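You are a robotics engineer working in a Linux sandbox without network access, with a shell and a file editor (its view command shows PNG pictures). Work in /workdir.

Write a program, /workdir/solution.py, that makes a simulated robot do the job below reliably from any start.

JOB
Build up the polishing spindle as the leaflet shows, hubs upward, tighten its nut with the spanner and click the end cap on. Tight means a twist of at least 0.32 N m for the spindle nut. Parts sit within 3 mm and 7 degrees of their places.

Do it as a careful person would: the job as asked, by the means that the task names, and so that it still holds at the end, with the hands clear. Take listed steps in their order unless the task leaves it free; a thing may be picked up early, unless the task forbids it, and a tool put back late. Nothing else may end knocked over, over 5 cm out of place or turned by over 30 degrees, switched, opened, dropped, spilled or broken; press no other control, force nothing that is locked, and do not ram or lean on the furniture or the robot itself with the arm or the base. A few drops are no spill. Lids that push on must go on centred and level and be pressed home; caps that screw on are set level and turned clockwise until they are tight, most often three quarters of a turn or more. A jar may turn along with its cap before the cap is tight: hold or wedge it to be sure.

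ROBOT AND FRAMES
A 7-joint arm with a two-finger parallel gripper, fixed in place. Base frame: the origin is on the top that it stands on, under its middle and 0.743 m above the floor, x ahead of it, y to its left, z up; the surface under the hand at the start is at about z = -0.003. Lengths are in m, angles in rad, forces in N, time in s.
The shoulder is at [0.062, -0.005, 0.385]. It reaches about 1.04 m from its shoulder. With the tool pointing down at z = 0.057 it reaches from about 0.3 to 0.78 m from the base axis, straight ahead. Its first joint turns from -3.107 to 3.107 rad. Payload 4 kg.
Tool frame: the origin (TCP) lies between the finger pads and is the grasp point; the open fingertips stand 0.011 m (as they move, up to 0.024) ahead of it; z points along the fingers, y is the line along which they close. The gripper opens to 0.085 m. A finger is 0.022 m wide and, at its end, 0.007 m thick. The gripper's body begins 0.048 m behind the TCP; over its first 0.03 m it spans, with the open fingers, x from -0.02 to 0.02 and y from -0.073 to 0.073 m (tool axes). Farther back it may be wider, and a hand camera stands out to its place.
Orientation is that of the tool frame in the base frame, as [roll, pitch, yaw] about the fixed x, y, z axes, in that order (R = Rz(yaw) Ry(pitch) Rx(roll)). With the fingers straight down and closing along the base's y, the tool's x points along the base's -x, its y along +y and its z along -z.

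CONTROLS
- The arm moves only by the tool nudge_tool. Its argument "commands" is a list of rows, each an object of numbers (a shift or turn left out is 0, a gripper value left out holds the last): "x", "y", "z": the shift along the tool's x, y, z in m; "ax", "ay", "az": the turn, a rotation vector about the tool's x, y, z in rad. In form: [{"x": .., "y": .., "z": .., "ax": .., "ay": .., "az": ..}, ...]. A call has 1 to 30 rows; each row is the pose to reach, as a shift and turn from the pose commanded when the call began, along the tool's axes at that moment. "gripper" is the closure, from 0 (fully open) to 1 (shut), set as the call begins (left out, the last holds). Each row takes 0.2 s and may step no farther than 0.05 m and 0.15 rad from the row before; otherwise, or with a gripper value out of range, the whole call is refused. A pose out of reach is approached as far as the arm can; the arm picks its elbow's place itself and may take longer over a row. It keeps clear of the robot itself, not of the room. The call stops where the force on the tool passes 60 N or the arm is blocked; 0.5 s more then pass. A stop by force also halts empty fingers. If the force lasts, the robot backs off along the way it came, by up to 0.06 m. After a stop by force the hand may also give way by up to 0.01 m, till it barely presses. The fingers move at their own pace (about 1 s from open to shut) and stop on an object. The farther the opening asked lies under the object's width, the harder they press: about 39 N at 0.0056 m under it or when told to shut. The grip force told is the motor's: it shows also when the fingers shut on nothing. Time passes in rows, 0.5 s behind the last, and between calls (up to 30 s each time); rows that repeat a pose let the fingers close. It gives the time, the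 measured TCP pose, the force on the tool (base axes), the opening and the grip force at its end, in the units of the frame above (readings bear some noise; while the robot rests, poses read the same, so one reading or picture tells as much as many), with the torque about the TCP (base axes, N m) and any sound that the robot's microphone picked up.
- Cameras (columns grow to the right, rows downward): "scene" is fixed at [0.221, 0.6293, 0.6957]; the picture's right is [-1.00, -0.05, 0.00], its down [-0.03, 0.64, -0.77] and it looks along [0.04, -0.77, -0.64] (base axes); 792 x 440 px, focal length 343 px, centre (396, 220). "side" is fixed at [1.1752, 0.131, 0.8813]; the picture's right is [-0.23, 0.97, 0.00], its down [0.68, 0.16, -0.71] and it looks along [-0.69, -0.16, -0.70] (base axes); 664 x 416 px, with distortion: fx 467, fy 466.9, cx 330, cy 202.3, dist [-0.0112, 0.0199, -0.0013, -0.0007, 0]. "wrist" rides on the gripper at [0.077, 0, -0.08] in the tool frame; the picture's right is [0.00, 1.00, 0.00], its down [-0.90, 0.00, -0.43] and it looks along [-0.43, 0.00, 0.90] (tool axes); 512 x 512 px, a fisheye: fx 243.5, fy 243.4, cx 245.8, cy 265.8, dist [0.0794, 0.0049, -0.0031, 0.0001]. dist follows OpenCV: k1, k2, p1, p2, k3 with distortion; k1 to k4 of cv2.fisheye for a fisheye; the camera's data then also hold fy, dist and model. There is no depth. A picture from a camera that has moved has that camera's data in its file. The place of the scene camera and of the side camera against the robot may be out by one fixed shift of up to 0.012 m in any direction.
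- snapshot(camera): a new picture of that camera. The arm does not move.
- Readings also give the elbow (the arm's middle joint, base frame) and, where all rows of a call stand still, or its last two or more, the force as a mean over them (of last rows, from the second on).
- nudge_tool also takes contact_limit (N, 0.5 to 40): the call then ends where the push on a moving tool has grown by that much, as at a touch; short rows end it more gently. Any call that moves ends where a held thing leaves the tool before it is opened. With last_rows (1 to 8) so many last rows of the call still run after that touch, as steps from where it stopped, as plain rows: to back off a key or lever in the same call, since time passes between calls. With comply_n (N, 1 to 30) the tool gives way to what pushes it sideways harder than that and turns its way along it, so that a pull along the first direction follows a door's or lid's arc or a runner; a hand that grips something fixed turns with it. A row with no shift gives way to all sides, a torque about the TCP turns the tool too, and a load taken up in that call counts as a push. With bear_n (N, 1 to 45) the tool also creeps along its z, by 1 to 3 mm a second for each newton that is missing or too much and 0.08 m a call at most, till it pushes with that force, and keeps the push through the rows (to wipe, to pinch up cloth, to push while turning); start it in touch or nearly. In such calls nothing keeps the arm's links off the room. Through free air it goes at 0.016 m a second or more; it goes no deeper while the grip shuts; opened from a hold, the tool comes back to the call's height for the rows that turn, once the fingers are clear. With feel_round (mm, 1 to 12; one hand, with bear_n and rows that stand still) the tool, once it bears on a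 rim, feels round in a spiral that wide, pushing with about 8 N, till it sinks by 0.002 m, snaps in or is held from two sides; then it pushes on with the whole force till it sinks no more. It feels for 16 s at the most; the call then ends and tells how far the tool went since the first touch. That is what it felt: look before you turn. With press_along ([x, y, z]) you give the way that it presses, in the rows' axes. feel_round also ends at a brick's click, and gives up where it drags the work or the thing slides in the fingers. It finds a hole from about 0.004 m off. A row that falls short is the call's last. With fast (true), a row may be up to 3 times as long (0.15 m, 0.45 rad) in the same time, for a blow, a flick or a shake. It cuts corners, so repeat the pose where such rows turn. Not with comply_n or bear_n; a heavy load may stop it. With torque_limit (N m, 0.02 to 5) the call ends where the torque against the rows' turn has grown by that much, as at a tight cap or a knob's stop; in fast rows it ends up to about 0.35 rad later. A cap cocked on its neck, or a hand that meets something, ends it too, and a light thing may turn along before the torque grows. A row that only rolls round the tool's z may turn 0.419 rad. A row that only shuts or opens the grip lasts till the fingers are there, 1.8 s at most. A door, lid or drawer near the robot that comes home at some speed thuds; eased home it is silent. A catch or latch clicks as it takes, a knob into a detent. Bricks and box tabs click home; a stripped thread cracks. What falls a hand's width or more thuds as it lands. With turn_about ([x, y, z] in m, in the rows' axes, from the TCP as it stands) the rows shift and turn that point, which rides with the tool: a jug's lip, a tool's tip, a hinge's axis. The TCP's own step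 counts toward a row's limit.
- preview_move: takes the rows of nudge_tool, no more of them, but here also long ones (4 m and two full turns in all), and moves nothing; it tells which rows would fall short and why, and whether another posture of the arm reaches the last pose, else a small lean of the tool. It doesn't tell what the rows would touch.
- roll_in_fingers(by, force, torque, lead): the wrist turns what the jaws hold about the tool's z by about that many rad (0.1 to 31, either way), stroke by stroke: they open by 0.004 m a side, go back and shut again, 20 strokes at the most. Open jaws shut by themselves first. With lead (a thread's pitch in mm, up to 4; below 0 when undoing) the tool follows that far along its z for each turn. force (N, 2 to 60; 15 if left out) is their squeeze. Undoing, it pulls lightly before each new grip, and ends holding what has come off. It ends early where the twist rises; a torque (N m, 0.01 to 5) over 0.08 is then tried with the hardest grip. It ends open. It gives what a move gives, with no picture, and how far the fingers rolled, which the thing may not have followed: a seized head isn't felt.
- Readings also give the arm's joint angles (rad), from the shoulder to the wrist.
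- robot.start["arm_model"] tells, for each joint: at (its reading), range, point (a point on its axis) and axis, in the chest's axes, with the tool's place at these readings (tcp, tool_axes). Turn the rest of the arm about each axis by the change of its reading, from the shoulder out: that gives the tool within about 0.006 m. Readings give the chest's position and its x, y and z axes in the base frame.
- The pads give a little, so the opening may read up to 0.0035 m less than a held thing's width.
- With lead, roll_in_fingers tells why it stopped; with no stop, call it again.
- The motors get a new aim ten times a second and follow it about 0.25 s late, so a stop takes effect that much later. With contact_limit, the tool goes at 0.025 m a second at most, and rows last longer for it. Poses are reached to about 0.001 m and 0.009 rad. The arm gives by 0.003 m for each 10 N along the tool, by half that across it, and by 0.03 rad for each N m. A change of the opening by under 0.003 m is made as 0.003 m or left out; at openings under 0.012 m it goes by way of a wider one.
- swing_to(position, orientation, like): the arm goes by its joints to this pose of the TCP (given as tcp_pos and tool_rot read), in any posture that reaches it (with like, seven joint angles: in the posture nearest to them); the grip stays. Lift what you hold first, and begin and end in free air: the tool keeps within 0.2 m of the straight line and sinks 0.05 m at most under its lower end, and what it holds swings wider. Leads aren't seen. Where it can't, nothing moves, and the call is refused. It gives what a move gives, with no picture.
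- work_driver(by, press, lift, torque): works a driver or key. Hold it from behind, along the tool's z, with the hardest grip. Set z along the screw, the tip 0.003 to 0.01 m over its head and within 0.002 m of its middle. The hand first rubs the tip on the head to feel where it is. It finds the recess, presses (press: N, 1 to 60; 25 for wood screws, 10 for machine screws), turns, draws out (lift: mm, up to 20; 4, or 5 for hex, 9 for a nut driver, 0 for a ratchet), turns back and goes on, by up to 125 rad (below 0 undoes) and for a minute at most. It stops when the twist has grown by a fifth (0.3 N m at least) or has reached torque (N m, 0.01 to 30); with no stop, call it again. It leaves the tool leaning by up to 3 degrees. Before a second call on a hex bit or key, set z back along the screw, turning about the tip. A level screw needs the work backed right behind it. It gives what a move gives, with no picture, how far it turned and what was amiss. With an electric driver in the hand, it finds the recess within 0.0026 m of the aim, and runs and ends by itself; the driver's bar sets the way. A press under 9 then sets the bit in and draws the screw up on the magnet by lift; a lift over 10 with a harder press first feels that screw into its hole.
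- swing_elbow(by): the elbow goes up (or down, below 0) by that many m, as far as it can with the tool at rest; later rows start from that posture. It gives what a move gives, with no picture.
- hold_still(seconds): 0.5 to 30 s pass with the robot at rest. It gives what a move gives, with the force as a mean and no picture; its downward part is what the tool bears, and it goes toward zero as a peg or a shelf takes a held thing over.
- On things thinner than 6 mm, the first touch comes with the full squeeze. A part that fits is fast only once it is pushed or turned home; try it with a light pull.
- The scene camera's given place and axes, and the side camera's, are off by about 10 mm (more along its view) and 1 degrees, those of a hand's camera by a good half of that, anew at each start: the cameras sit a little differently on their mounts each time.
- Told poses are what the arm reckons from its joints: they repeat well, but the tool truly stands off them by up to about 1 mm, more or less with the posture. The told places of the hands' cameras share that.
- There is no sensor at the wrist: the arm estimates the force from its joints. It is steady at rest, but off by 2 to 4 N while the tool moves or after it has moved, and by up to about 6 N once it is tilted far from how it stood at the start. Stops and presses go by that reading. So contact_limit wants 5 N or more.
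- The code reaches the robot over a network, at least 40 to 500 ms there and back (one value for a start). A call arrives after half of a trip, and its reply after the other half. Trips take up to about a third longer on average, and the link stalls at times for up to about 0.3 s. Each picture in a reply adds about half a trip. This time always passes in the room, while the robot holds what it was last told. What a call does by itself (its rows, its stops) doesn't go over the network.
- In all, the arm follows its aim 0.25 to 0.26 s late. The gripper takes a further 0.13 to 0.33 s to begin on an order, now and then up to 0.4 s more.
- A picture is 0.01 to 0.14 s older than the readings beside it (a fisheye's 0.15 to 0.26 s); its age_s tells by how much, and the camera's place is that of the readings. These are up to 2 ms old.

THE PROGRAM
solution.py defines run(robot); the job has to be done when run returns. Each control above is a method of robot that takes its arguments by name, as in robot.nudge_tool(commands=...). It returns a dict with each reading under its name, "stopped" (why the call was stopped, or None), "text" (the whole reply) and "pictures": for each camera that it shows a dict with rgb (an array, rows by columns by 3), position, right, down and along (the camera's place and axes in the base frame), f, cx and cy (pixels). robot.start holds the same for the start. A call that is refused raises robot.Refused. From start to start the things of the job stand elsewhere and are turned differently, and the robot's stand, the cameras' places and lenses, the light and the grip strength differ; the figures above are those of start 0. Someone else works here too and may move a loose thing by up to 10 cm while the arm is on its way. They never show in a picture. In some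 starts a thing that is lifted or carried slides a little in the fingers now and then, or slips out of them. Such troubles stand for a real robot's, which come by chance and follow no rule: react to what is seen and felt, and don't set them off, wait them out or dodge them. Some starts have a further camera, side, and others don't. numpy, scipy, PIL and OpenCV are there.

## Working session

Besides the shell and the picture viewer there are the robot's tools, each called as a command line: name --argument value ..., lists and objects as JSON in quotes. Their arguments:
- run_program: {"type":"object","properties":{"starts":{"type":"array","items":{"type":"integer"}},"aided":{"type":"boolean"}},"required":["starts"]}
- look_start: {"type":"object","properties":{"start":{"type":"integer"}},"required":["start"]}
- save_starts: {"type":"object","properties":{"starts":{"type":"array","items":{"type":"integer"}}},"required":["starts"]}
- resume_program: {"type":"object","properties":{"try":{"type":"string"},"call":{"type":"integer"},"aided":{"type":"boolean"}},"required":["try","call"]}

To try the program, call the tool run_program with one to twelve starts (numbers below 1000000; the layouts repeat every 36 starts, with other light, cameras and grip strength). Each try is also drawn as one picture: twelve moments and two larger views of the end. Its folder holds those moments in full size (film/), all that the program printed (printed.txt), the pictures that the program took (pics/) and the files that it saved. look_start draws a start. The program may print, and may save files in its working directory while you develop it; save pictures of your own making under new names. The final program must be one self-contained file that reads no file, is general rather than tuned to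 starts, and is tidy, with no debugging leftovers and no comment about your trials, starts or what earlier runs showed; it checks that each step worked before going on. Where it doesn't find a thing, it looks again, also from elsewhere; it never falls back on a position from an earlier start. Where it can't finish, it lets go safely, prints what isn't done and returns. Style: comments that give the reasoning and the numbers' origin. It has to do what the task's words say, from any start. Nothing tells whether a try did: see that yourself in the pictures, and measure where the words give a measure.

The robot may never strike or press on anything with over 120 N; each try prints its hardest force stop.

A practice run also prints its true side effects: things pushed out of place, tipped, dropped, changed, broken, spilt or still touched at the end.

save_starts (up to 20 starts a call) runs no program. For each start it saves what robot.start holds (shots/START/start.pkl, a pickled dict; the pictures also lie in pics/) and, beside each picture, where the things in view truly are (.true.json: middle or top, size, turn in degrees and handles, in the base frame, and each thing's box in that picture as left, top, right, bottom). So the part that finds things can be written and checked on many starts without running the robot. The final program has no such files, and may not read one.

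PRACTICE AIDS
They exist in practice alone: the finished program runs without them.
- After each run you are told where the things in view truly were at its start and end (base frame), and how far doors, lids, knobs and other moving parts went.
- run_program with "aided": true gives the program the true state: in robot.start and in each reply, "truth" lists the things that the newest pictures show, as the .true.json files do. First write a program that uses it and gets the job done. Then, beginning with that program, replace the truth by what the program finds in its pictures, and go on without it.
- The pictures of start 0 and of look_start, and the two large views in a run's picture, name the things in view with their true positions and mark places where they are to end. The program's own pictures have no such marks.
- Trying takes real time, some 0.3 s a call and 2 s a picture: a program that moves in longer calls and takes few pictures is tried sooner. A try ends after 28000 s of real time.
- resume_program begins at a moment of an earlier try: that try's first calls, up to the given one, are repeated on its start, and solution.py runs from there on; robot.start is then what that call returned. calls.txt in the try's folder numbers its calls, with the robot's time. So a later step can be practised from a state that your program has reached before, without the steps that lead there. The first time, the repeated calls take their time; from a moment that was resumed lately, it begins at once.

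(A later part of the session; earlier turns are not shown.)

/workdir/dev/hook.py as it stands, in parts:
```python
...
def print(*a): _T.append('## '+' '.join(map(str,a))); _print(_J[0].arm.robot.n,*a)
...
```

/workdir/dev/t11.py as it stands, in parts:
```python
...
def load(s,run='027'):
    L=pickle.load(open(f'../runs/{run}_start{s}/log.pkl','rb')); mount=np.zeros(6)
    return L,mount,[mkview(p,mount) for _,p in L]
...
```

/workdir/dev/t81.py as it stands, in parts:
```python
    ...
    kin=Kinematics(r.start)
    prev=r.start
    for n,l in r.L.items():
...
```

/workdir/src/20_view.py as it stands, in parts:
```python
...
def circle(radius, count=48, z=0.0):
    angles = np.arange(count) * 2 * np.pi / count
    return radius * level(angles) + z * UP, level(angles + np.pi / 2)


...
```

```bash
cd /workdir/dev; sed -i 's/prev=r.start$/prev=r.start; pc=None/' t81.py; python t81.py
```

```text
8697
37_26 316 the force on the tool passed its limit at 82 N (th dt 3.7 dev 0.104 
    [-0.63  0.5   0.05  2.02  1.96 -1.06 -0.72] [ 0.55  0.36  0.02  2.27  0.81  0.09 -1.88] [ 0.52  0.48 -1.78  0.44  0.43  0.65  1.01]
40_8 655 the force on the tool passed its limit at 74 N (th dt 3.5 dev 0.032 
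    [-0.86  0.94  0.02  1.06  0.07  0.96 -0.43] [-1.35  0.69 -0.    1.6   0.22  0.73 -1.  ] [ 0.31  0.84 -7.55  0.98  2.02  0.9   1.2 ]
40_8 671 the force on the tool passed its limit at 81 N (th dt 2.3 dev 0.014 
    [-0.79  0.66  0.01  1.25 -0.15  1.11  0.84] [-0.69  1.14 -0.    0.63 -0.19  1.29  1.15] [0.77 0.91 3.92 0.96 0.25 1.15 0.88]
40_8 672 the force on the tool passed its limit at 67 N (th dt 6.9 dev 0.046 
    [-0.72  1.09 -0.03  0.65 -0.16  1.32  1.12] [-0.28  0.38  0.    2.26  0.37  0.58 -2.07] [ 0.57  0.72 -0.33  0.63  0.68  0.51  0.67]
40_8 673 the force on the tool passed its limit at 66 N (th dt 2.9 dev 0.070 
    [-0.47  0.58 -0.04  1.67  0.2   0.94 -1.01] [ 0.3   0.71  0.8   2.22  1.28 -0.05 -1.92] [ 0.5  -0.03  0.45  0.55  0.53  0.47  0.43]
40_8 797 the arm was blocked (upper arm on the robot's body dt 3.7 dev 0.006 
    [-1.76 -0.31  0.04  2.12 -0.01  1.13  0.13] [-1.5  -0.1   0.03  2.2   0.07  0.86 -0.15] [0.11 0.4  2.77 2.6  2.92 1.41 1.53]
40_8 798 the arm was blocked (upper arm on the robot's body dt 1.8 dev 0.086 
    [-1.74 -0.23  0.02  2.32  0.23  0.75 -0.3 ] [-0.74  0.48 -0.    1.58  0.22  0.97 -1.08] [  0.01   0.03   3.9    0.01 -13.51  -0.09   0.31]
40_8 812 the force on the tool passed its limit at 73 N (th dt 4.8 dev 0.058 
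    [-0.91  1.15 -0.02  0.59 -0.18  1.36  1.36] [-1.37  0.7  -0.    1.79 -0.01  0.2   0.02] [0.4  0.94 8.55 0.82 1.02 0.82 0.88]
40_8 838 the force on the tool passed its limit at 70 N (th dt 6.5 dev 0.034 
    [-1.09  1.08 -0.03  0.76 -0.16  1.21  1.12] [-1.39  0.67 -0.    1.66  0.19  0.66 -0.75] [0.16 0.88 4.34 0.84 1.26 0.75 0.98]
40_8 852 the force on the tool passed its limit at 77 N (th dt 2.3 dev 0.010 
    [-1.38  0.29  0.08  1.86 -0.18  0.91  0.94] [-1.77  0.43 -0.    2.16 -0.38  0.53  1.61] [0.59 0.51 0.58 0.71 0.61 0.66 0.68]
40_8 873 the force on the tool passed its limit at 74 N (th dt 1.9 dev 0.021 
    [-1.23  0.03  0.1   1.94  0.18  1.07 -1.06] [-1.82 -0.31  0.    2.21  0.19  1.15 -1.15] [ 0.45  0.38  2.09  0.89 38.55 -1.04  0.93]
40_8 894 the force on the tool passed its limit at 70 N (th dt 1.9 dev 0.104 
    [-1.24  0.21  0.06  2.02  0.23  1.15 -1.24] [-2.47  0.31  0.4   2.34  0.51  0.71 -2.43] [0.05 0.18 0.07 0.32 0.62 0.21 0.34]
40_8 956 the arm was blocked (hand on something outside); t dt 4.4 dev 0.032 
    [ 1.9  -0.72  0.77  2.11 -0.68  1.86  1.31] [ 1.72 -1.29 -0.87  2.1  -0.27  1.37  0.09] [0.88 0.87 0.88 0.37 0.89 0.89 0.89]
40_8 957 the arm was blocked; the commanded pose is now the dt 1.4 dev 0.009 
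    [ 1.74 -1.22 -0.67  2.1  -0.32  1.42  0.22] [ 1.74 -1.42 -0.9   2.37 -0.56  1.28  0.19] [0.   0.06 0.06 0.08 0.07 0.07 0.1 ]
40_8 959 the arm was blocked; the commanded pose is now the dt 2.8 dev 0.101 
    [ 1.76 -1.11  0.01  2.   -0.03  1.63  0.23] [ 0.59 -0.15  0.    2.    0.04  0.97 -0.12] [0.17 0.24 4.39 0.84 0.66 0.23 0.43]
40_8 960 the arm was blocked (forearm on something outside) dt 2.7 dev 0.091 
    [ 1.57 -0.88 -0.01  2.    0.02  1.48  0.07] [-0.11 -0.29 -0.01  2.17  0.09  1.06 -1.25] [ 0.02  0.08 -2.6   0.05  0.46  0.06  0.13]
40_8 961 the arm was blocked (forearm on something outside) dt 2.8 dev 0.099 
    [ 1.53 -0.83 -0.02  2.01  0.05  1.45 -0.09] [-0.21 -0.06 -0.01  1.99 -0.14  1.12  1.47] [ 0.04  0.1   0.65  0.24 -0.05  0.09  0.06]
40_8 962 the arm was blocked (forearm on something outside) dt 2.8 dev 0.127 
    [ 1.45 -0.76 -0.01  2.    0.06  1.43  0.  ] [-0.44 -0.19 -0.01  2.12  0.24  0.95 -0.75] [0.05 0.1  2.67 0.09 0.24 0.08 0.16]
40_8 966 the arm was blocked (hand on something outside); t dt 4.2 dev 0.077 
    [ 2.4  -0.89 -0.85  0.88  0.61  1.49 -0.07] [ 2.26 -0.37 -0.23  0.29 -1.35  1.94 -0.61] [-0.52  0.56  0.74  0.38  0.57  0.7   0.51]
40_8 968 the arm was blocked (forearm on something outside) dt 2.5 dev 0.021 
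    [ 1.62 -0.76  0.41  1.2  -0.14  1.82 -0.2 ] [ 1.3  -0.85  0.72  1.43  0.05  1.82 -0.18] [  0.74   0.46   0.9    0.78   0.68 -41.67   2.21]
40_8 969 the arm was blocked (forearm on something outside) dt 1.9 dev 0.086 
    [ 1.38 -0.8   0.69  1.38 -0.01  1.8  -0.15] [-0.47 -0.21  0.47  1.96 -0.22  1.15  1.39] [0.06 0.07 0.08 0.06 0.05 0.06 0.06]
40_8 970 the arm was blocked (forearm on something outside) dt 1.4 dev 0.090 
    [ 1.28 -0.76  0.67  1.42 -0.02  1.76 -0.06] [-0.41 -0.19  0.33  1.84 -0.19  1.07  0.49] [0.01 0.02 0.01 0.02 0.01 0.02 0.02]
40_8 983 the force on the tool passed its limit at 64 N (th dt 1.3 dev 0.006 
    [-1.38  0.47  0.03  1.59 -0.18  0.94  0.8 ] [-1.58  0.67 -0.    1.66 -0.2   0.67  0.8 ] [-0.29  0.02 -0.95  0.98 -2.14  0.49 41.42]
40_8 984 the arm was blocked (hand on something outside); t dt 2.5 dev 0.017 
    [-1.32  0.47  0.06  1.66 -0.13  0.81  0.72] [-1.32  1.05 -0.    0.83 -0.2   1.32  1.87] [2.44 0.37 0.65 0.39 0.42 0.41 0.39]
40_8 998 the arm was blocked (hand on something outside); t dt 4.2 dev 0.051 
    [-0.74  1.05  0.    0.97 -0.05  0.68  0.1 ] [-1.39  1.14 -0.    0.62  0.13  1.22 -0.7 ] [  0.54   1.42 -32.92   1.06   1.69   1.04   0.98]
40_8 1005 the force on the tool passed its limit at 114 N (t dt 2.9 dev 0.020 
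    [-0.94  1.16  0.01  0.73  0.19  0.84 -0.45] [-1.53  1.3  -0.6   0.81  0.86  0.48 -0.32] [0.49 0.47 0.45 0.49 0.44 0.52 0.63]
40_8 1015 the force on the tool passed its limit at 65 N (th dt 2.3 dev 0.007 
    [-1.18  0.89  0.04  1.18  0.14  0.92 -0.57] [-1.33  1.09 -0.    0.88  0.13  0.73 -0.27] [-0.26  0.01 -0.96 -0.12 -0.82  0.62 -0.15]
40_8 1032 the force on the tool passed its limit at 78 N (th dt 2.3 dev 0.054 
    [-1.17  0.61  0.08  1.13 -0.33  1.23  0.9 ] [-1.66  0.47 -0.    2.08 -0.05  0.4   0.14] [0.28 0.89 0.36 0.6  0.88 0.63 0.69]
40_8 1047 the arm was blocked; the commanded pose is now the dt 3.3 dev 0.079 
    [-0.96  0.39  0.    1.46 -0.08  1.19  0.71] [-2.07  0.39  0.    2.23 -0.31  0.63  2.27] [ 0.5  -4.25 24.27  0.52  0.56  0.52  0.53]
40_8 1066 the force on the tool passed its limit at 80 N (th dt 2.6 dev 0.066 
    [-1.87  0.29 -0.09  2.43 -1.84  0.75  2.23] [-2.2   0.53 -0.62  2.32 -2.27 -0.62  1.05] [-0.73 -0.26 -0.09  0.09  0.97  0.47  0.18]
40_8 1072 the arm was blocked (hand on something outside); t dt 1.4 dev 0.095 
    [-2.11 -0.52 -0.07  2.34 -1.6   0.58  2.35] [-1.86 -0.64 -0.06  2.43 -2.95 -0.43  1.92] [ 0.06  0.13 -2.17  0.16  0.08  0.04 -0.02]
40_8 1073 the force on the tool passed its limit at 60 N (th dt 2.1 dev 0.025 
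    [-2.1  -0.53 -0.09  2.36 -1.71  0.55  2.36] [-1.68 -0.02  0.89  2.43 -1.28  1.19  2.95] [0.33 0.11 0.23 0.75 0.25 0.18 0.41]
40_8 1074 the force on the tool passed its limit at 60 N (th dt 2.1 dev 0.021 
    [-1.96 -0.47  0.13  2.41 -1.6   0.66  2.6 ] [-1.76 -0.01  0.79  2.43 -1.13  1.21  2.95] [0.54 0.45 0.54 3.52 0.51 0.48 0.84]
40_8 1083 the arm was blocked (hand on something outside); t dt 2.6 dev 0.106 
    [-2.14 -0.16  0.43  2.23  0.39  1.49  2.97] [-2.79  0.57  0.61  1.98 -0.74  0.81  2.06] [0.06 0.12 0.49 0.03 0.14 0.16 0.18]
40_8 1085 the force on the tool passed its limit at 73 N (th dt 3.1 dev 0.076 
    [-2.95  0.42  0.72  2.43 -0.8   0.71  2.97] [-2.84  0.5   0.22  2.29 -2.08 -0.31  1.19] [-1.44 -2.85  0.75 -1.    0.62  0.46  0.22]
40_8 1086 the force on the tool passed its limit at 75 N (th dt 2.6 dev 0.113 
    [-3.11  0.2   0.34  2.57 -1.59  0.24  2.58] [-2.93 -0.3   0.31  1.94 -0.01  1.09  0.86] [ 0.    0.23 -2.01 -0.    0.07  0.12  0.09]
40_8 1087 the force on the tool passed its limit at 76 N (th dt 1.8 dev 0.033 
    [-3.11  0.09  0.4   2.58 -1.48  0.34  2.43] [-2.95  0.62  0.86  2.38 -0.83  1.02  2.95] [ 0.    0.06  0.36 -0.03 -0.1   0.35  0.33]
40_8 1088 the force on the tool passed its limit at 65 N (th dt 3.6 dev 0.062 
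    [-3.11  0.12  0.56  2.58 -1.54  0.58  2.6 ] [-1.93 -0.06  0.62  2.4  -0.36  0.69  1.44] [ 0.03  0.35 -0.31  0.1   0.19 -0.35  0.16]
40_8 1089 the force on the tool passed its limit at 70 N (th dt 4.9 dev 0.024 
    [-3.08  0.06  0.55  2.56 -1.32  0.54  2.41] [-2.71  0.54  0.61  2.03 -0.23  0.56 -0.91] [ 0.22  0.2   0.55  0.16  0.22 -0.69  0.3 ]
40_8 1090 the force on the tool passed its limit at 63 N (th dt 2.6 dev 0.037 
    [-3.    0.15  0.58  2.48 -1.09  0.52  1.43] [-1.91  0.49  0.71  2.43 -0.95  0.59  1.88] [ 0.04  0.06  0.59 -1.59 -1.29  0.75  0.58]
40_8 1091 the force on the tool passed its limit at 73 N (th dt 2.3 dev 0.105 
    [-2.95  0.18  0.66  2.55 -1.26  0.57  1.69] [-2.81  0.37  0.    2.27 -2.74 -0.53  1.25] [-0.65 -0.11  0.33 -0.01  0.01  0.14  0.39]
40_8 1092 the force on the tool passed its limit at 70 N (th dt 1.8 dev 0.080 
    [-3.05  0.15  0.44  2.56 -1.27  0.41  1.52] [-2.9  -0.11 -0.28  2.43 -2.71 -0.41  2.09] [-0.31  0.15  0.08 -0.09  0.04  0.04  0.25]
40_8 1093 the force on the tool passed its limit at 71 N (th dt 1.7 dev 0.093 
    [-3.09  0.11  0.38  2.57 -1.33  0.38  1.67] [-2.09  0.47  0.    2.44 -2.79 -0.67  0.19] [-0.01  0.02 -0.    0.07 -0.03 -0.01  0.05]
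40_8 1094 the force on the tool passed its limit at 84 N (th dt 1.7 dev 0.011 
    [-3.1   0.12  0.38  2.56 -1.29  0.39  1.59] [-2.75  0.73  0.61  2.   -0.96  0.49  0.89] [-0.02  0.07  0.31 -0.01 -0.33  0.94 -0.28]
40_8 1095 the force on the tool passed its limit at 66 N (th dt 2.2 dev 0.037 
    [-3.11  0.16  0.45  2.56 -1.4   0.48  1.79] [-2.68  0.74  0.    2.38 -1.86 -0.71  0.04] [0.04 0.09 0.07 0.05 0.   0.09 0.13]
40_8 1096 the arm was blocked (hand on something outside); t dt 2.0 dev 0.052 
    [-3.09  0.21  0.42  2.55 -1.4   0.38  1.57] [-2.54  0.37  0.    2.27 -0.21  0.66  2.6 ] [-0.04 -0.04 -0.03 -0.1  -0.09  0.21  0.46]
40_8 1097 the arm was blocked (hand on something outside); t dt 2.2 dev 0.096 
    [-3.11  0.21  0.43  2.58 -1.51  0.44  2.05] [-2.15  0.02 -0.65  2.48 -0.08 -0.05  1.51] [ 0.    0.31 -0.   -0.   -0.01  0.04 -0.12]
40_8 1098 the force on the tool passed its limit at 71 N (th dt 1.8 dev 0.029 
    [-3.11  0.15  0.44  2.58 -1.52  0.42  2.11] [-2.95  0.58  0.85  2.42 -0.81  0.95  1.96] [ 0.01  0.05  0.29  0.02  0.01  0.3  -1.05]
40_8 1099 the force on the tool passed its limit at 87 N (th dt 1.3 dev 0.022 
    [-3.11  0.17  0.56  2.58 -1.51  0.58  2.27] [-2.4   0.37  0.01  2.43 -0.78  0.26  1.35] [-0.   -0.01 -0.06  0.01  0.02 -0.16 -0.08]
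40_8 1100 the force on the tool passed its limit at 92 N (th dt 1.4 dev 0.114 
    [-3.11  0.17  0.59  2.58 -1.5   0.63  2.34] [-2.14  0.32  0.    2.13 -0.3   1.08  2.7 ] [ 0.    0.44 -0.14 -0.    0.    0.29  0.5 ]
40_8 1101 the force on the tool passed its limit at 75 N (th dt 2.1 dev 0.030 
    [-3.11  0.23  0.67  2.58 -1.49  0.76  2.52] [-2.95  0.52 -0.22  2.43 -0.68  0.38  2.86] [ 0.    0.07 -0.04  0.01  0.07 -0.19  0.25]
40_8 1102 the force on the tool passed its limit at 60 N (th dt 1.5 dev 0.020 
    [-3.11  0.25  0.7   2.57 -1.44  0.83  2.6 ] [-2.56  0.43  0.28  2.43 -1.12  0.61  2.68] [ 0.04 -0.01  0.02  0.02  0.06  0.18  0.86]
40_8 1103 the arm was blocked (hand on something outside); t dt 2.3 dev 0.133 
    [-3.09  0.25  0.7   2.57 -1.42  0.79  2.67] [-1.63 -0.02  0.39  2.09 -0.44  1.29  0.66] [-0.01 -0.03 -0.06  0.    0.05  0.11  0.04]
40_8 1104 the force on the tool passed its limit at 68 N (th dt 2.2 dev 0.083 
    [-3.1   0.26  0.71  2.57 -1.37  0.85  2.58] [-2.04  0.08  0.45  2.44 -0.95  1.04  1.02] [-0.    0.09  0.01 -0.03  0.01  0.    0.02]
40_8 1105 the arm was blocked (hand on something outside); t dt 2.6 dev 0.097 
    [-3.1   0.24  0.71  2.57 -1.36  0.85  2.56] [-2.41 -0.08  0.08  2.08 -0.47  1.37  0.54] [-0.01 -0.06 -0.01 -0.01 -0.02  0.04 -0.02]
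40_8 1106 the arm was blocked (hand on something outside); t dt 2.1 dev 0.142 
    [-3.11  0.26  0.72  2.58 -1.38  0.87  2.6 ] [-1.3   0.06  0.46  2.19 -0.65  1.1   1.85] [ 0.   -0.    0.1  -0.01 -0.05 -0.16 -0.07]
40_8 1107 the force on the tool passed its limit at 81 N (th dt 2.5 dev 0.113 
    [-3.11  0.27  0.69  2.58 -1.42  0.83  2.65] [-2.67  0.27 -0.24  2.17 -2.46 -1.04  1.86] [-0.   32.77 -0.05 -0.    0.1  -0.03 -0.31]
40_8 1108 the arm was blocked (hand on something outside); t dt 3.1 dev 0.134 
    [-3.11  0.31  0.74  2.58 -1.52  0.88  2.89] [-2.95 -0.5   0.02  1.99 -0.16  1.62  0.66] [ 0.06  0.09  0.06  0.02  0.09 -0.09  0.1 ]
40_8 1109 the force on the tool passed its limit at 67 N (th dt 2.0 dev 0.098 
    [-3.1   0.24  0.7   2.57 -1.39  0.81  2.68] [-1.87  0.1   0.31  2.41 -0.99  0.84  1.9 ] [ 0.01  0.11  0.11  0.06  0.12 -1.95  0.02]
40_8 1110 the arm was blocked (hand on something outside); t dt 2.5 dev 0.088 
    [-3.09  0.22  0.66  2.56 -1.34  0.75  2.66] [-1.76 -0.05  0.59  2.05 -0.32  1.25  0.6 ] [ 0.03 -0.01 -0.86 -0.    0.02  0.06  0.01]
40_8 1111 the force on the tool passed its limit at 79 N (th dt 2.3 dev 0.102 
    [-3.05  0.22  0.73  2.56 -1.32  0.78  2.64] [-1.69  0.16  0.41  2.21 -0.71  1.04  0.62] [-0.04  0.11  0.15 -0.03 -0.04  0.05  0.04]
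40_8 1112 the force on the tool passed its limit at 75 N (th dt 2.0 dev 0.130 
    [-3.1   0.22  0.68  2.57 -1.35  0.8   2.56] [-1.57  0.02  0.24  2.36 -0.8   0.88  1.55] [-0.    0.03  0.02 -0.01 -0.02 -0.18 -0.07]
40_8 1113 the arm was blocked (hand on something outside); t dt 2.1 dev 0.066 
    [-3.1   0.21  0.67  2.57 -1.36  0.78  2.63] [-1.87  0.04  0.3   2.29 -0.64  0.78  1.72] [  0.04   0.01  -0.02   0.02   0.09 818.13  -0.  ]
40_8 1114 the arm was blocked (hand on something outside); t dt 2.2 dev 0.049 
    [-3.05  0.21  0.68  2.57 -1.3   0.74  2.63] [-2.35 -0.15  0.32  2.18 -0.55  1.02  1.5 ] [ 0.01  0.13  0.12  0.02  0.08 -0.22  0.1 ]
40_8 1116 the force on the tool passed its limit at 65 N (th dt 2.1 dev 0.122 
    [-2.44 -0.4   0.62  2.43 -0.28  0.9   1.36] [-1.16  0.26  0.19  1.8  -0.02  0.89  0.11] [0.2  0.11 0.13 0.12 0.19 2.22 0.2 ]
40_8 1117 the force on the tool passed its limit at 66 N (th dt 2.8 dev 0.023 
    [-2.19 -0.33  0.56  2.36 -0.23  0.87  1.11] [-1.76 -0.11 -0.01  2.36  0.15  0.58 -0.03] [ 0.48  0.02  0.47 11.59  0.55  0.75  0.51]
40_8 1118 the arm was blocked; the commanded pose is now the dt 2.0 dev 0.120 
    [-1.99 -0.33  0.29  2.45 -0.02  0.65  0.53] [-0.94  0.41  0.11  1.44 -0.01  1.06  0.19] [0.24 0.2  1.18 0.17 8.31 0.39 1.21]
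40_8 1129 the force on the tool passed its limit at 63 N (th dt 4.3 dev 0.011 
    [-1.07  1.13  0.    0.79 -0.1   0.78  0.2 ] [-1.18  1.28 -0.    0.71  0.49  0.55 -0.73] [ -0.9    0.96 -48.28   0.82   0.91   0.78   1.16]
40_8 1173 the arm was blocked (forearm on something outside) dt 3.5 dev 0.094 
    [-0.62  0.19  0.02  1.98 -1.57 -0.13  1.46] [-1.61  0.39  0.15  1.82 -0.62  0.96  1.79] [0.85 0.83 0.81 0.8  0.86 0.88 0.95]
40_8 1197 the force on the tool passed its limit at 68 N (th dt 4.2 dev 0.030 
    [-1.04  1.33 -0.02  0.76  0.84  0.86 -1.53] [-1.44  0.63  0.02  1.81  0.15  0.5  -0.26] [0.14 0.63 4.06 0.63 0.76 0.58 0.55]
40_8 1198 the force on the tool passed its limit at 63 N (th dt 4.6 dev 0.014 
    [-1.09  0.89  0.12  1.42  0.31  0.65 -0.83] [-1.39  0.63  0.07  1.8   0.04  0.71  0.68] [ 0.23  0.91 -0.52  0.93  0.59  0.48  0.85]
< truncated lines 144-180 >
... the tool passed its limit at 67 N (th dt 1.5 dev 0.054 
    [-1.63 -0.16 -0.14  2.47  0.83  0.63 -0.99] [-1.22  0.84  0.02  1.46  0.64  0.75 -1.51] [0.09 0.06 0.12 0.06 0.48 1.   0.05]
40_8 1328 the arm was blocked (hand on something outside); t dt 5.9 dev 0.044 
    [-1.03  1.4   0.05  0.39  0.53  0.87 -0.97] [-1.15  1.48  0.02  0.4  -0.51  1.12  0.93] [1.22 0.21 0.99 3.62 0.6  0.52 0.8 ]
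40_8 1329 the arm was blocked (hand on something outside); t dt 2.4 dev 0.068 
    [-1.18  1.42  0.02  0.44 -0.1   1.    0.55] [-0.16  1.22 -0.    0.85  0.78  0.7  -1.3 ] [ 0.09 -0.17  0.53 -0.14  0.35 -0.11  0.14]
40_8 1339 the force on the tool passed its limit at 63 N (th dt 2.4 dev 0.006 
    [-1.16  0.91  0.02  1.13  0.21  0.96 -0.81] [-1.26  0.98 -0.    0.84  0.23  0.92 -0.53] [-0.45 -0.19 -2.72 -0.16  3.82  5.39  0.03]
40_8 1347 the arm was blocked; the commanded pose is now the dt 6.3 dev 0.028 
    [-0.98  0.89  0.02  0.55  0.    1.78 -1.14] [-1.45  0.48  0.04  1.56 -0.24  1.07  1.48] [0.78 0.79 1.18 0.78 0.81 0.78 0.78]
40_8 1353 the force on the tool passed its limit at 74 N (th dt 2.0 dev 0.039 
    [-1.03  0.2   0.19  1.77 -0.17  0.87  0.44] [-1.78  0.63 -0.    2.07 -0.39  0.3   0.99] [0.43 0.49 0.45 0.69 0.32 0.64 0.46]
40_8 1361 the arm was blocked (hand on something outside); t dt 2.1 dev 0.015 
    [-1.27  0.21  0.17  2.1   2.15 -0.74 -0.92] [-1.8   0.3   0.01  1.95  2.71 -1.16 -0.83] [0.64 0.56 0.6  0.58 0.72 0.75 0.92]
40_8 1370 the force on the tool passed its limit at 79 N (th dt 2.8 dev 0.030 
    [-1.4  -0.08  0.15  2.05 -0.23  1.12  1.42] [-2.11  0.31  0.    2.4  -0.45  0.48  1.97] [0.84 0.82 0.7  0.97 0.68 0.9  0.8 ]
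40_8 1371 the arm was blocked; the commanded pose is now the dt 1.9 dev 0.034 
    [-2.    0.24  0.04  2.39 -0.38  0.54  1.86] [-1.49  0.34  0.08  1.54 -0.23  1.21  1.32] [ 0.25 -0.07 -0.62  0.17  0.    0.22  0.29]
40_8 1384 the force on the tool passed its limit at 76 N (th dt 1.9 dev 0.035 
    [-0.92  0.27 -0.04  1.84 -2.71 -1.53  0.67] [-1.46  0.89  0.    1.7  -2.58 -1.12  0.45] [0.56 0.57 0.16 0.59 0.58 0.56 0.64]
40_8 1386 the force on the tool passed its limit at 60 N (th dt 4.1 dev 0.127 
    [-0.99  0.07 -0.17  2.44 -1.94 -0.89  0.25] [-2.08 -0.19 -0.05  2.21 -0.64  0.79  1.96] [ 0.35  0.07  0.24 -0.13  0.17  0.19  0.52]
40_8 1393 the arm was blocked; the commanded pose is now the dt 3.8 dev 0.088 
    [-0.58  0.07  0.26  2.14 -0.14  0.86  1.03] [-2.03  0.15  0.5   2.14 -0.24  0.97  2.1 ] [  0.62   0.36   0.46 -10.45   0.61   0.58   0.61]
40_8 1394 the arm was blocked (hand on something outside); t dt 2.9 dev 0.126 
    [-1.48  0.1   0.37  2.16 -0.2   0.93  1.68] [-0.82  0.08  0.52  2.09  1.3   0.12  0.46] [ 0.37  0.92 -0.18 -0.77  0.32  0.17  0.4 ]
40_8 1403 the force on the tool passed its limit at 104 N (t dt 2.5 dev 0.140 
    [-1.11  0.16 -0.42  2.22 -1.36  0.2   1.99] [-2.13  0.1  -0.28  2.37 -2.26 -0.29  1.63] [0.6  0.65 0.76 0.66 0.62 0.58 0.6 ]
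40_8 1405 the force on the tool passed its limit at 60 N (th dt 2.0 dev 0.064 
    [-1.64  0.03 -0.34  2.35 -2.35 -0.52  1.41] [-2.15  0.52  0.    2.22 -2.63 -1.03  0.3 ] [-0.14  0.22  0.15 -0.07 -0.43  0.44  0.42]
40_8 1422 the arm was blocked (forearm on something outside) dt 1.2 dev 0.094 
    [-1.68  0.31 -0.26  1.61 -0.07  1.44 -1.76] [-2.95  0.16 -0.46  2.29  0.47  1.05 -1.6 ] [-0.    0.06 -0.04  0.02  0.01  0.03  0.1 ]
40_8 1465 the arm was blocked; the commanded pose is now the dt 2.1 dev 0.026 
    [-1.48  0.25 -0.04  2.07 -2.76 -1.24  0.48] [-2.43  0.51  0.    2.28 -2.9  -0.78  0.19] [ 0.33  0.19 -0.52  0.78  0.07  0.5   0.78]
40_8 1466 the force on the tool passed its limit at 67 N (th dt 4.3 dev 0.028 
    [-1.79  0.3  -0.06  2.24 -2.77 -1.01  0.26] [-2.11  0.45 -0.36  2.43 -2.12 -0.49  0.  ] [-0.06 -0.24  0.21  0.67  0.28  0.29  0.82]
40_8 1467 the arm was blocked (hand on something outside); t dt 2.1 dev 0.100 
    [-1.77  0.27 -0.12  2.37 -2.59 -0.85  0.04] [-1.04  0.17  0.13  2.3  -1.38 -0.23 -0.69] [ 0.23  0.56  0.13 -1.2   0.13  0.22  0.46]
40_8 1475 the arm was blocked (upper arm on something outsid dt 6.0 dev 0.121 
    [ 1.08 -0.17 -0.19  1.92 -1.09  0.04  0.56] [ 1.86 -1.09  0.42  1.98 -0.1   0.92  0.86] [-0.31  0.43  1.37  1.14  0.09  1.78  4.5 ]
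40_8 1492 the force on the tool passed its limit at 60 N (th dt 1.8 dev 0.058 
    [-2.14 -0.49  0.12  2.29 -0.1   1.18  0.68] [-2.87  0.34 -0.    2.33 -0.42  0.36  1.19] [0.29 0.31 0.22 0.28 0.33 0.3  0.33]
40_8 1493 the force on the tool passed its limit at 66 N (th dt 1.9 dev 0.053 
    [-2.35 -0.23  0.09  2.3  -0.2   0.94  0.85] [-2.95  0.43  0.27  2.35 -0.93  0.53  1.6 ] [ 0.18 -0.05  0.2   3.36  0.26  0.62  0.34]
40_8 1494 the force on the tool passed its limit at 61 N (th dt 1.9 dev 0.122 
    [-2.46 -0.26  0.13  2.47 -0.39  0.69  1.11] [-1.06  0.07 -0.38  2.44 -1.57 -0.6   0.35] [ 0.06 -0.07  0.19 -2.34  0.11  0.12  0.21]
40_8 1502 the force on the tool passed its limit at 94 N (th dt 2.5 dev 0.048 
    [-0.75  0.39  0.01  1.51  0.29  1.4  -2.02] [-1.6   0.48 -0.    2.04  0.34  0.63 -1.76] [  0.44   0.84 -19.86   0.8    4.5    0.73  -0.08]
40_8 1507 the arm was blocked; the commanded pose is now the dt 3.3 dev 0.049 
    [-0.76  1.01  0.1   1.07  2.52 -0.94 -1.71] [-1.41  0.53  0.14  1.34  2.6  -1.17 -1.74] [ 0.76  0.82  2.06  0.86  0.38  0.87 -0.  ]
40_8 1509 the force on the tool passed its limit at 61 N (th dt 2.4 dev 0.046 
    [-0.52  0.47  0.88  2.13  0.91 -0.1  -1.42] [-1.32  0.67 -0.    1.65  0.2   0.68 -0.83] [0.41 0.7  0.53 0.73 0.63 0.79 0.44]
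40_8 1524 the arm was blocked (hand on something outside); t dt 4.5 dev 0.101 
    [-0.82  1.35 -0.02  0.53  0.76  1.25 -1.68] [-1.65  0.85 -0.    1.84  0.88 -0.32 -0.55] [ 0.26  0.66 11.68  0.68  0.58  0.71  0.5 ]
40_8 1528 the force on the tool passed its limit at 105 N (t dt 2.5 dev 0.010 
    [-1.08  1.13  0.01  0.79 -0.12  0.78  0.26] [-1.32  1.22 -0.    0.84 -0.06  0.38  0.09] [ 0.41  0.48 -0.29  0.27  0.61  0.42  0.54]
40_8 1533 the force on the tool passed its limit at 71 N (th dt 3.3 dev 0.118 
    [-0.9   1.01  0.17  1.15  0.54  0.63 -0.39] [-1.34  1.13  0.    1.06  2.34 -0.42 -2.01] [ 0.06  0.81 -0.78  0.2   0.43  0.41  0.63]
40_8 1534 the arm was blocked (hand on something outside); t dt 2.5 dev 0.080 
    [-0.92  1.11  0.29  1.14  1.31  0.2  -1.41] [-1.22  0.91 -0.    1.13  0.16  0.96 -0.81] [ 0.18  0.32  0.39 15.58  0.36  0.19  0.39]
40_8 1535 the arm was blocked (hand on something outside); t dt 3.3 dev 0.044 
    [-0.97  1.04  0.18  1.1   0.89  0.34 -1.18] [-1.41  0.93 -0.    0.94 -0.06  0.82  0.14] [0.11 0.42 0.22 0.69 0.59 0.65 0.57]
40_8 1543 the arm was blocked; the commanded pose is now the dt 1.8 dev 0.016 
    [-1.22  0.6  -0.01  1.13 -0.19  1.36  1.31] [-1.47  0.7  -0.    1.58 -0.26  0.89  1.81] [0.54 0.59 0.17 0.55 0.46 0.55 0.56]
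40_8 1549 the force on the tool passed its limit at 68 N (th dt 2.0 dev 0.043 
    [-1.    0.45  0.17  1.44 -0.32  0.94  0.63] [-1.76  0.32  0.    1.92 -0.15  0.74  0.64] [ 0.49  0.92  0.71  0.69  0.94  0.81 -6.24]
40_8 1586 the force on the tool passed its limit at 70 N (th dt 2.7 dev 0.118 
    [-0.92  0.41  0.05  1.68 -0.21  0.93  1.  ] [-2.42  0.06  0.    2.25 -0.17  0.66  0.66] [0.41 0.62 0.28 0.57 0.24 0.67 0.7 ]
40_8 1587 the force on the tool passed its limit at 86 N (th dt 2.1 dev 0.088 
    [-1.54  0.2   0.04  2.01 -0.2   0.75  0.77] [-0.48  0.79  1.03  2.43  0.21 -0.61  0.63] [0.32 0.02 0.23 0.32 0.62 0.19 1.95]
40_8 1596 the arm was blocked (hand on something outside); t dt 3.6 dev 0.127 
    [-0.62  0.14  0.42  1.87  1.74 -0.87 -1.29] [-1.82 -0.2   0.7   1.97  2.74 -1.66 -1.36] [0.5  0.64 0.8  0.95 0.56 0.55 0.84]
40_8 1606 the arm was blocked; the commanded pose is now the dt 4.2 dev 0.132 
    [-0.06  0.33  0.92  1.85 -0.22  1.68 -2.17] [-1.78 -0.01  1.09  2.22  0.11  0.98 -0.42] [0.44 0.55 0.62 0.54 0.49 0.48 0.46]
40_8 1607 the arm was blocked (forearm on something outside) dt 2.0 dev 0.004 
    [-0.81  0.14  1.02  2.05 -0.06  1.35 -1.37] [-1.05 -0.03  1.01  2.18 -0.15  1.35 -1.09] [ 0.4   0.6  -3.33  0.67  0.67  0.64  0.69]
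40_8 1623 the arm was blocked; the commanded pose is now the dt 2.4 dev 0.084 
    [-0.28 -0.22  0.56  1.96  0.26  1.69  0.89] [-1.08 -0.04  0.87  1.77  1.1   1.89  0.71] [0.54 0.42 0.37 0.41 0.41 0.74 0.93]
40_8 1663 the arm was blocked; the commanded pose is now the dt 2.5 dev 0.038 
    [-1.02  0.07  0.55  1.93  0.14  1.4  -2.  ] [-1.78  0.54  0.61  2.39 -0.07  0.68 -2.46] [0.23 0.26 0.29 0.34 0.34 0.28 0.33]
40_8 1671 the arm was blocked (upper arm on something outsid dt 6.2 dev 0.120 
    [ 1.69  0.82 -0.    1.91  2.4  -0.96 -0.43] [ 0.78 -0.78  0.48  2.43  2.46 -1.08 -1.16] [0.92 0.86 0.91 0.87 0.27 1.03 0.81]
40_8 1674 the arm was blocked (forearm on something outside) dt 3.6 dev 0.088 
    [-0.97  0.03  0.36  2.22  0.55  0.36  1.52] [-2.15  0.31  0.    2.14 -0.3   1.08  2.69] [0.65 0.59 0.71 0.32 0.67 0.68 0.67]
40_8 1680 the force on the tool passed its limit at 66 N (th dt 4.4 dev 0.114 
    [-0.22  0.03 -0.03  2.2   0.25  0.9  -1.56] [-2.12  0.01 -0.01  2.29  0.22  0.74 -1.07] [ 0.37  4.29 32.39  2.2  -7.38  1.39  0.38]
40_8 1681 the force on the tool passed its limit at 67 N (th dt 3.4 dev 0.014 
    [-0.92 -0.06  0.62  2.39  0.46  0.68 -1.38] [-1.86  0.38  0.    2.24  0.19  0.68 -2.65] [ 0.42  0.42  0.58  0.12  0.03 21.92  0.7 ]
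40_8 1688 the force on the tool passed its limit at 85 N (th dt 1.8 dev 0.045 
    [-1.19 -0.07 -0.04  2.11  0.37  1.33 -2.11] [-1.95  0.55  0.    2.17  0.76  0.67 -2.45] [ 0.38  0.34 -0.91  0.58  0.34  0.37  0.41]
40_8 1694 the arm was blocked; the commanded pose is now the dt 4.7 dev 0.042 
    [-1.08  0.36 -0.01  1.19  0.03  1.77 -0.19] [-1.7   0.51  0.    1.98 -0.31  0.71  1.99] [ 0.62  0.62 -1.    0.62  0.58  0.62  0.62]
40_8 1695 the arm was blocked; the commanded pose is now the dt 1.8 dev 0.038 
    [-1.47  0.45 -0.02  1.68 -0.16  1.11  1.16] [-2.37  0.19 -0.04  2.23 -0.37  0.91  1.29] [0.01 0.03 0.12 0.03 0.05 0.02 0.07]
40_8 1701 the force on the tool passed its limit at 71 N (th dt 3.2 dev 0.069 
    [-1.04  0.4  -0.05  1.45  0.05  1.18 -0.38] [-2.11  0.38 -0.    2.24 -0.37  0.39  1.12] [0.39 3.86 0.69 0.57 0.32 0.59 0.43]
40_8 1707 the arm was blocked (forearm on something outside) dt 3.8 dev 0.140 
    [-0.81  1.03 -0.03  1.09  0.62  0.61 -0.76] [-1.67  0.83  0.    1.91  1.72 -0.66 -0.64] [0.74 0.94 0.71 0.84 0.81 0.81 1.37]
40_8 1708 the arm was blocked; the commanded pose is now the dt 1.3 dev 0.011 
    [-1.45  0.84 -0.01  1.78  1.51 -0.41 -0.6 ] [-1.92  0.91  0.    2.19  1.   -0.68 -0.05] [ 0.03  0.   -0.55  0.06  0.05  0.03  0.03]
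40_8 1724 the arm was blocked; the commanded pose is now the dt 2.9 dev 0.007 
    [-1.17  0.9   0.05  1.29  0.04  0.49 -0.09] [-1.42  0.85 -0.    1.45  0.24  0.41 -0.41] [-0.43  0.93 -2.1   0.81  1.08  0.49  1.32]
40_8 1743 the arm was blocked (hand on something outside); t dt 3.1 dev 0.086 
    [-1.04  1.32 -0.09  0.62 -2.29 -1.05  1.62] [-1.15  1.09 -0.05  0.92 -1.1  -0.09  0.59] [-0.11  0.07  0.65  0.06  0.02  0.12  0.2 ]
40_8 1761 the force on the tool passed its limit at 78 N (th dt 2.2 dev 0.036 
    [-1.09  0.35  0.07  1.53 -0.12  1.07  0.39] [-1.73  0.48 -0.    2.05 -0.19  0.43  0.57] [ 0.41  0.27  0.15  0.69 -0.3   0.7   0.15]
40_8 1798 the force on the tool passed its limit at 78 N (th dt 2.8 dev 0.074 
    [-0.74 -0.08  0.04  2.03  0.08  1.15 -0.44] [-1.95  0.36 -0.    2.28  0.43  0.44 -1.51] [0.51 0.61 0.54 0.82 1.13 0.68 0.83]
40_8 1805 the force on the tool passed its limit at 73 N (th dt 2.3 dev 0.024 
    [-1.26  0.09  0.25  2.18  0.21  1.16 -2.3 ] [-2.3   0.3   0.    2.4   0.38  0.53 -2.24] [ 0.45  0.21  0.55  1.01  1.09  0.66 -2.08]
40_8 1806 the arm was blocked; the commanded pose is now the dt 2.0 dev 0.138 
    [-1.73  0.14  0.11  2.4   0.39  0.74 -2.42] [-1.01  0.05  0.18  2.13  1.58 -0.   -2.57] [ 0.21  0.31  0.67 -0.12  0.11 -0.02  0.64]
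40_8 1807 the force on the tool passed its limit at 70 N (th dt 1.9 dev 0.101 
    [-1.57  0.11  0.15  2.44  0.53  0.76 -2.52] [-0.79  0.15  0.45  2.27  1.53  0.03 -1.95] [ 0.21 -2.23 -0.18 -0.71  0.37  0.2  -0.32]
40_8 1808 the force on the tool passed its limit at 77 N (th dt 1.9 dev 0.082 
    [-1.41  0.02  0.1   2.56  0.9   0.62 -2.7 ] [-2.58  0.21  0.61  2.34  0.14  1.02 -2.68] [ 0.36  0.02 -0.84 -0.04 -0.04  0.13 -6.33]
40_8 1809 the force on the tool passed its limit at 66 N (th dt 2.0 dev 0.096 
    [-1.82  0.02 -0.32  2.56  0.93  0.67 -2.8 ] [-1.86  0.32  0.43  2.43  2.3  -0.55 -2.62] [ 4.07 -0.06 -0.17 -0.07  0.02  0.04 -0.23]
40_8 1810 the force on the tool passed its limit at 71 N (th dt 1.7 dev 0.037 
    [-1.95  0.   -0.45  2.57  0.96  0.62 -2.84] [-1.84  0.26  0.    2.12  0.38  1.39 -2.73] [ 3.34  0.21  0.62  0.07  0.07  0.17 -1.35]
40_8 1828 the arm was blocked (upper arm on the robot's body dt 4.2 dev 0.112 
    [-0.84 -0.13  0.16  1.5   0.43 -1.71  0.27] [-1.9  -0.19  0.04  1.59 -0.93 -1.61  1.03] [ 0.72  0.43  1.46 -0.13  0.84  0.95  0.98]
40_8 1829 the arm was blocked (upper arm on the robot's body dt 2.3 dev 0.051 
    [-1.6  -0.15 -0.02  1.49 -0.71 -1.61  1.01] [-1.05 -0.01 -0.02  1.57 -0.59 -1.19  0.89] [-0.01  0.   -1.13  0.09  0.07  0.02 -0.01]
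40_8 1830 the arm was blocked (upper arm on the robot's body dt 1.1 dev 0.129 
    [-1.61 -0.15 -0.03  1.49 -0.7  -1.6   1.01] [-1.36 -0.02 -0.01  1.56 -0.43 -0.04  1.63] [ 0.    0.    0.14  0.03  0.01 -0.   -0.  ]
42_114 336 the force on the tool passed its limit at 60 N (th dt 4.9 dev 0.118 
    [-2.95 -1.6   0.38  2.44  2.75 -0.9  -0.62] [-2.75  0.43  0.61  2.23  2.36 -0.59 -1.51] [0.39 0.85 0.76 0.59 1.26 0.87 0.65]
42_114 919 the force on the tool passed its limit at 60 N (th dt 2.0 dev 0.029 
    [-1.57 -0.7  -0.51  2.32 -2.55 -1.38  1.28] [-2.26 -0.22  0.    2.22 -2.65 -1.01  1.72] [0.68 0.81 0.94 0.83 0.73 0.76 0.78]
42_114 1058 the arm was blocked (forearm on something outside) dt 4.5 dev 0.025 
    [ 2.33 -1.02  0.26  2.35  1.13  0.77 -0.83] [ 2.86 -1.33 -0.3   2.31  1.03  1.58 -0.82] [-1.11  0.04 -0.56  0.83  7.16 -0.25 75.05]
42_114 1165 the force on the tool passed its limit at 69 N (th dt 1.9 dev 0.023 
    [-0.7   0.93 -0.44  0.83 -2.51 -1.25  2.16] [-1.05  1.34 -0.6   0.45 -2.38 -1.32  2.13] [0.71 0.94 1.27 1.32 1.44 2.98 1.14]
47_160 28 the force on the tool passed its limit at 67 N (th dt 7.3 dev 0.136 
    [ 0.56  0.28 -0.04  2.39 -1.72 -0.85  0.61] [-0.68  0.74  0.12  2.43  0.85 -1.03  0.27] [0.82 0.71 0.51 0.83 0.88 0.23 1.65]
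47_160 29 the force on the tool passed its limit at 70 N (th dt 2.0 dev 0.024 
    [-0.45  0.61  0.04  2.42  0.56 -0.89  0.06] [-0.54  0.67 -0.05  1.91  0.29  0.05  0.82] [ 0.49 -0.81  0.83  0.2  -0.1   0.28  0.09]
47_160 187 the force on the tool passed its limit at 81 N (th dt 4.6 dev 0.124 
    [-0.78  0.47  0.12  2.43  1.47 -1.13 -0.27] [ 0.64  0.94 -0.12  2.43 -0.92 -1.31 -0.54] [ 0.27  0.56  1.15 23.44  0.49  0.64  2.29]
[0.02 0.06 0.15 1.86 2.57]
```

```bash
cd /workdir/dev; cat > t82.py <<'E'
import pickle,numpy as np
import matplotlib
E
python t82.py; cat > t82.py <<'E'
import pickle,numpy as np,cv2
np.set_printoptions(precision=2,suppress=True,linewidth=190)
R=[x for x in pickle.load(open('/workdir/tmp/sw.pkl','rb')) if x['name'] not in('40_8','42_114') and not x['stop']]
print(len(R))
D=np.array([np.abs(x['like']-x['q0']) for x in R]); dt=np.array([x['dt'] for x in R]); path=np.array([x['path'] for x in R]); rot=np.array([x['rot'] for x in R])
err=np.array([np.abs(x['like']-x['q1']).max() for x in R])
m=np.array([x['prevcall']=='swing_to' for x in R])
im=np.full((500,1200,3),255,np.uint8)
for k,(v,s) in enumerate([(D.max(1),65),(path,300),(rot,65)]):
    for a,b,mm in zip(v,dt,m):
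        if mm: cv2.circle(im,(int(400*k+a*s),int(499-b*30)),1,(0,0,0),-1)
cv2.imwrite('/workdir/tmp/a.png',im)
print([(err>t).sum() for t in(.1,.15,.2,.3,.5,1)])
for i in np.argsort(-err)[:14]: x=R[i]; print(x['name'],x['n'],x['q0'],x['like'],x['q1']-x['like'],round(x['dt'],1))
E
python t82.py
```

```text
7199
[np.int64(121), np.int64(34), np.int64(13), np.int64(3), np.int64(0), np.int64(0)]
42_108 452 [-0.3   0.01 -0.19  2.43  1.65  0.7  -1.35] [-1.28  0.01  0.    1.87 -0.06  1.07  0.27] [ 0.41 -0.01  0.41  0.01 -0.01  0.    0.01] 5.9
40_34 347 [ 0.36  0.05 -0.73  1.92 -1.4  -0.04 -0.01] [ 0.69 -0.   -0.31  1.98 -1.    0.31 -0.38] [-0.34  0.01 -0.33 -0.01 -0.01  0.01  0.01] 2.8
37_32 1022 [-0.16  0.14 -0.    2.05  0.13  1.19 -1.24] [-0.66 -0.02  0.    2.07  0.31  1.43 -2.48] [ 0.3  -0.01  0.29  0.01  0.   -0.   -0.01] 4.5
42_128 8 [-0.43  0.07  0.16  2.01  1.26  0.24 -0.7 ] [-0.92 -0.    0.07  2.43  2.3  -0.88  0.06] [ 0.27 -0.01  0.26  0.01 -0.    0.01 -0.  ] 4.8
47_169 464 [ 0.24  0.53  0.03  2.18  2.49 -0.74 -0.58] [0.42 0.7  0.01 2.07 0.75 0.02 1.07] [-0.01 -0.   -0.02  0.    0.26  0.01 -0.25] 6.1
40_19 554 [-0.09  0.07  0.15  1.98 -1.02  0.21  0.32] [-0.43  0.04  0.11  2.   -0.29  0.78 -0.16] [ 0.23 -0.01  0.24  0.01 -0.01  0.    0.01] 3.2
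42_118 467 [-0.81  0.36  0.05  1.67 -0.02  1.11 -0.18] [-1.62 -0.02  0.    1.75 -0.2   1.36  1.31] [ 0.24 -0.01  0.23  0.01  0.01 -0.   -0.01] 5.2
37_32 791 [ 0.5   0.13  0.22  1.82  0.66  1.42 -1.35] [-0.08  0.01 -0.01  1.67  1.81  0.09 -0.72] [ 0.22 -0.    0.23  0.   -0.01 -0.01  0.01] 4.7
42_128 379 [-0.14  0.49 -0.73  2.43 -1.02 -0.07 -0.4 ] [ 0.59 -0.05  0.16  2.34 -0.44  0.66 -1.03] [-0.22  0.01 -0.21 -0.01 -0.02  0.01  0.02] 3.0
40_35 549 [ 0.43  0.06  0.04  1.98  1.13  0.36 -1.45] [ 0.88  0.03  0.26  2.01  0.46  1.09 -1.59] [-0.21  0.   -0.21 -0.01  0.    0.01 -0.  ] 3.0
42_115 458 [-0.41  0.36  0.02  1.68 -0.01  1.1   0.08] [-1.17  0.    0.    1.74 -0.19  1.32  1.21] [ 0.2  -0.    0.21  0.   -0.    0.01 -0.  ] 4.2
40_34 691 [ 1.35  0.26 -0.04  2.31 -0.72  0.36  1.9 ] [ 1.44 -0.01  0.28  2.29 -0.45  0.73  1.85] [-0.2   0.01 -0.2  -0.01 -0.    0.01  0.  ] 2.0
42_108 364 [-1.08  0.47  0.05  2.44  2.71 -0.67 -0.17] [ 0.17 -0.04  0.55  2.03  2.88 -0.95 -1.87] [-0.2   0.01 -0.2  -0.   -0.01 -0.    0.01] 7.2
40_22 178 [ 1.02  1.29 -0.03  1.23 -2.39 -1.45  0.45] [ 0.51  0.47 -0.16  1.76 -1.    0.01 -0.48] [ 0.03 -0.    0.03 -0.    0.19  0.01 -0.2 ] 5.5Traceback (most recent call last):
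  File "/workdir/dev/t82.py", line 2, in <module>
    import matplotlib
ModuleNotFoundError: No module named 'matplotlib'
```

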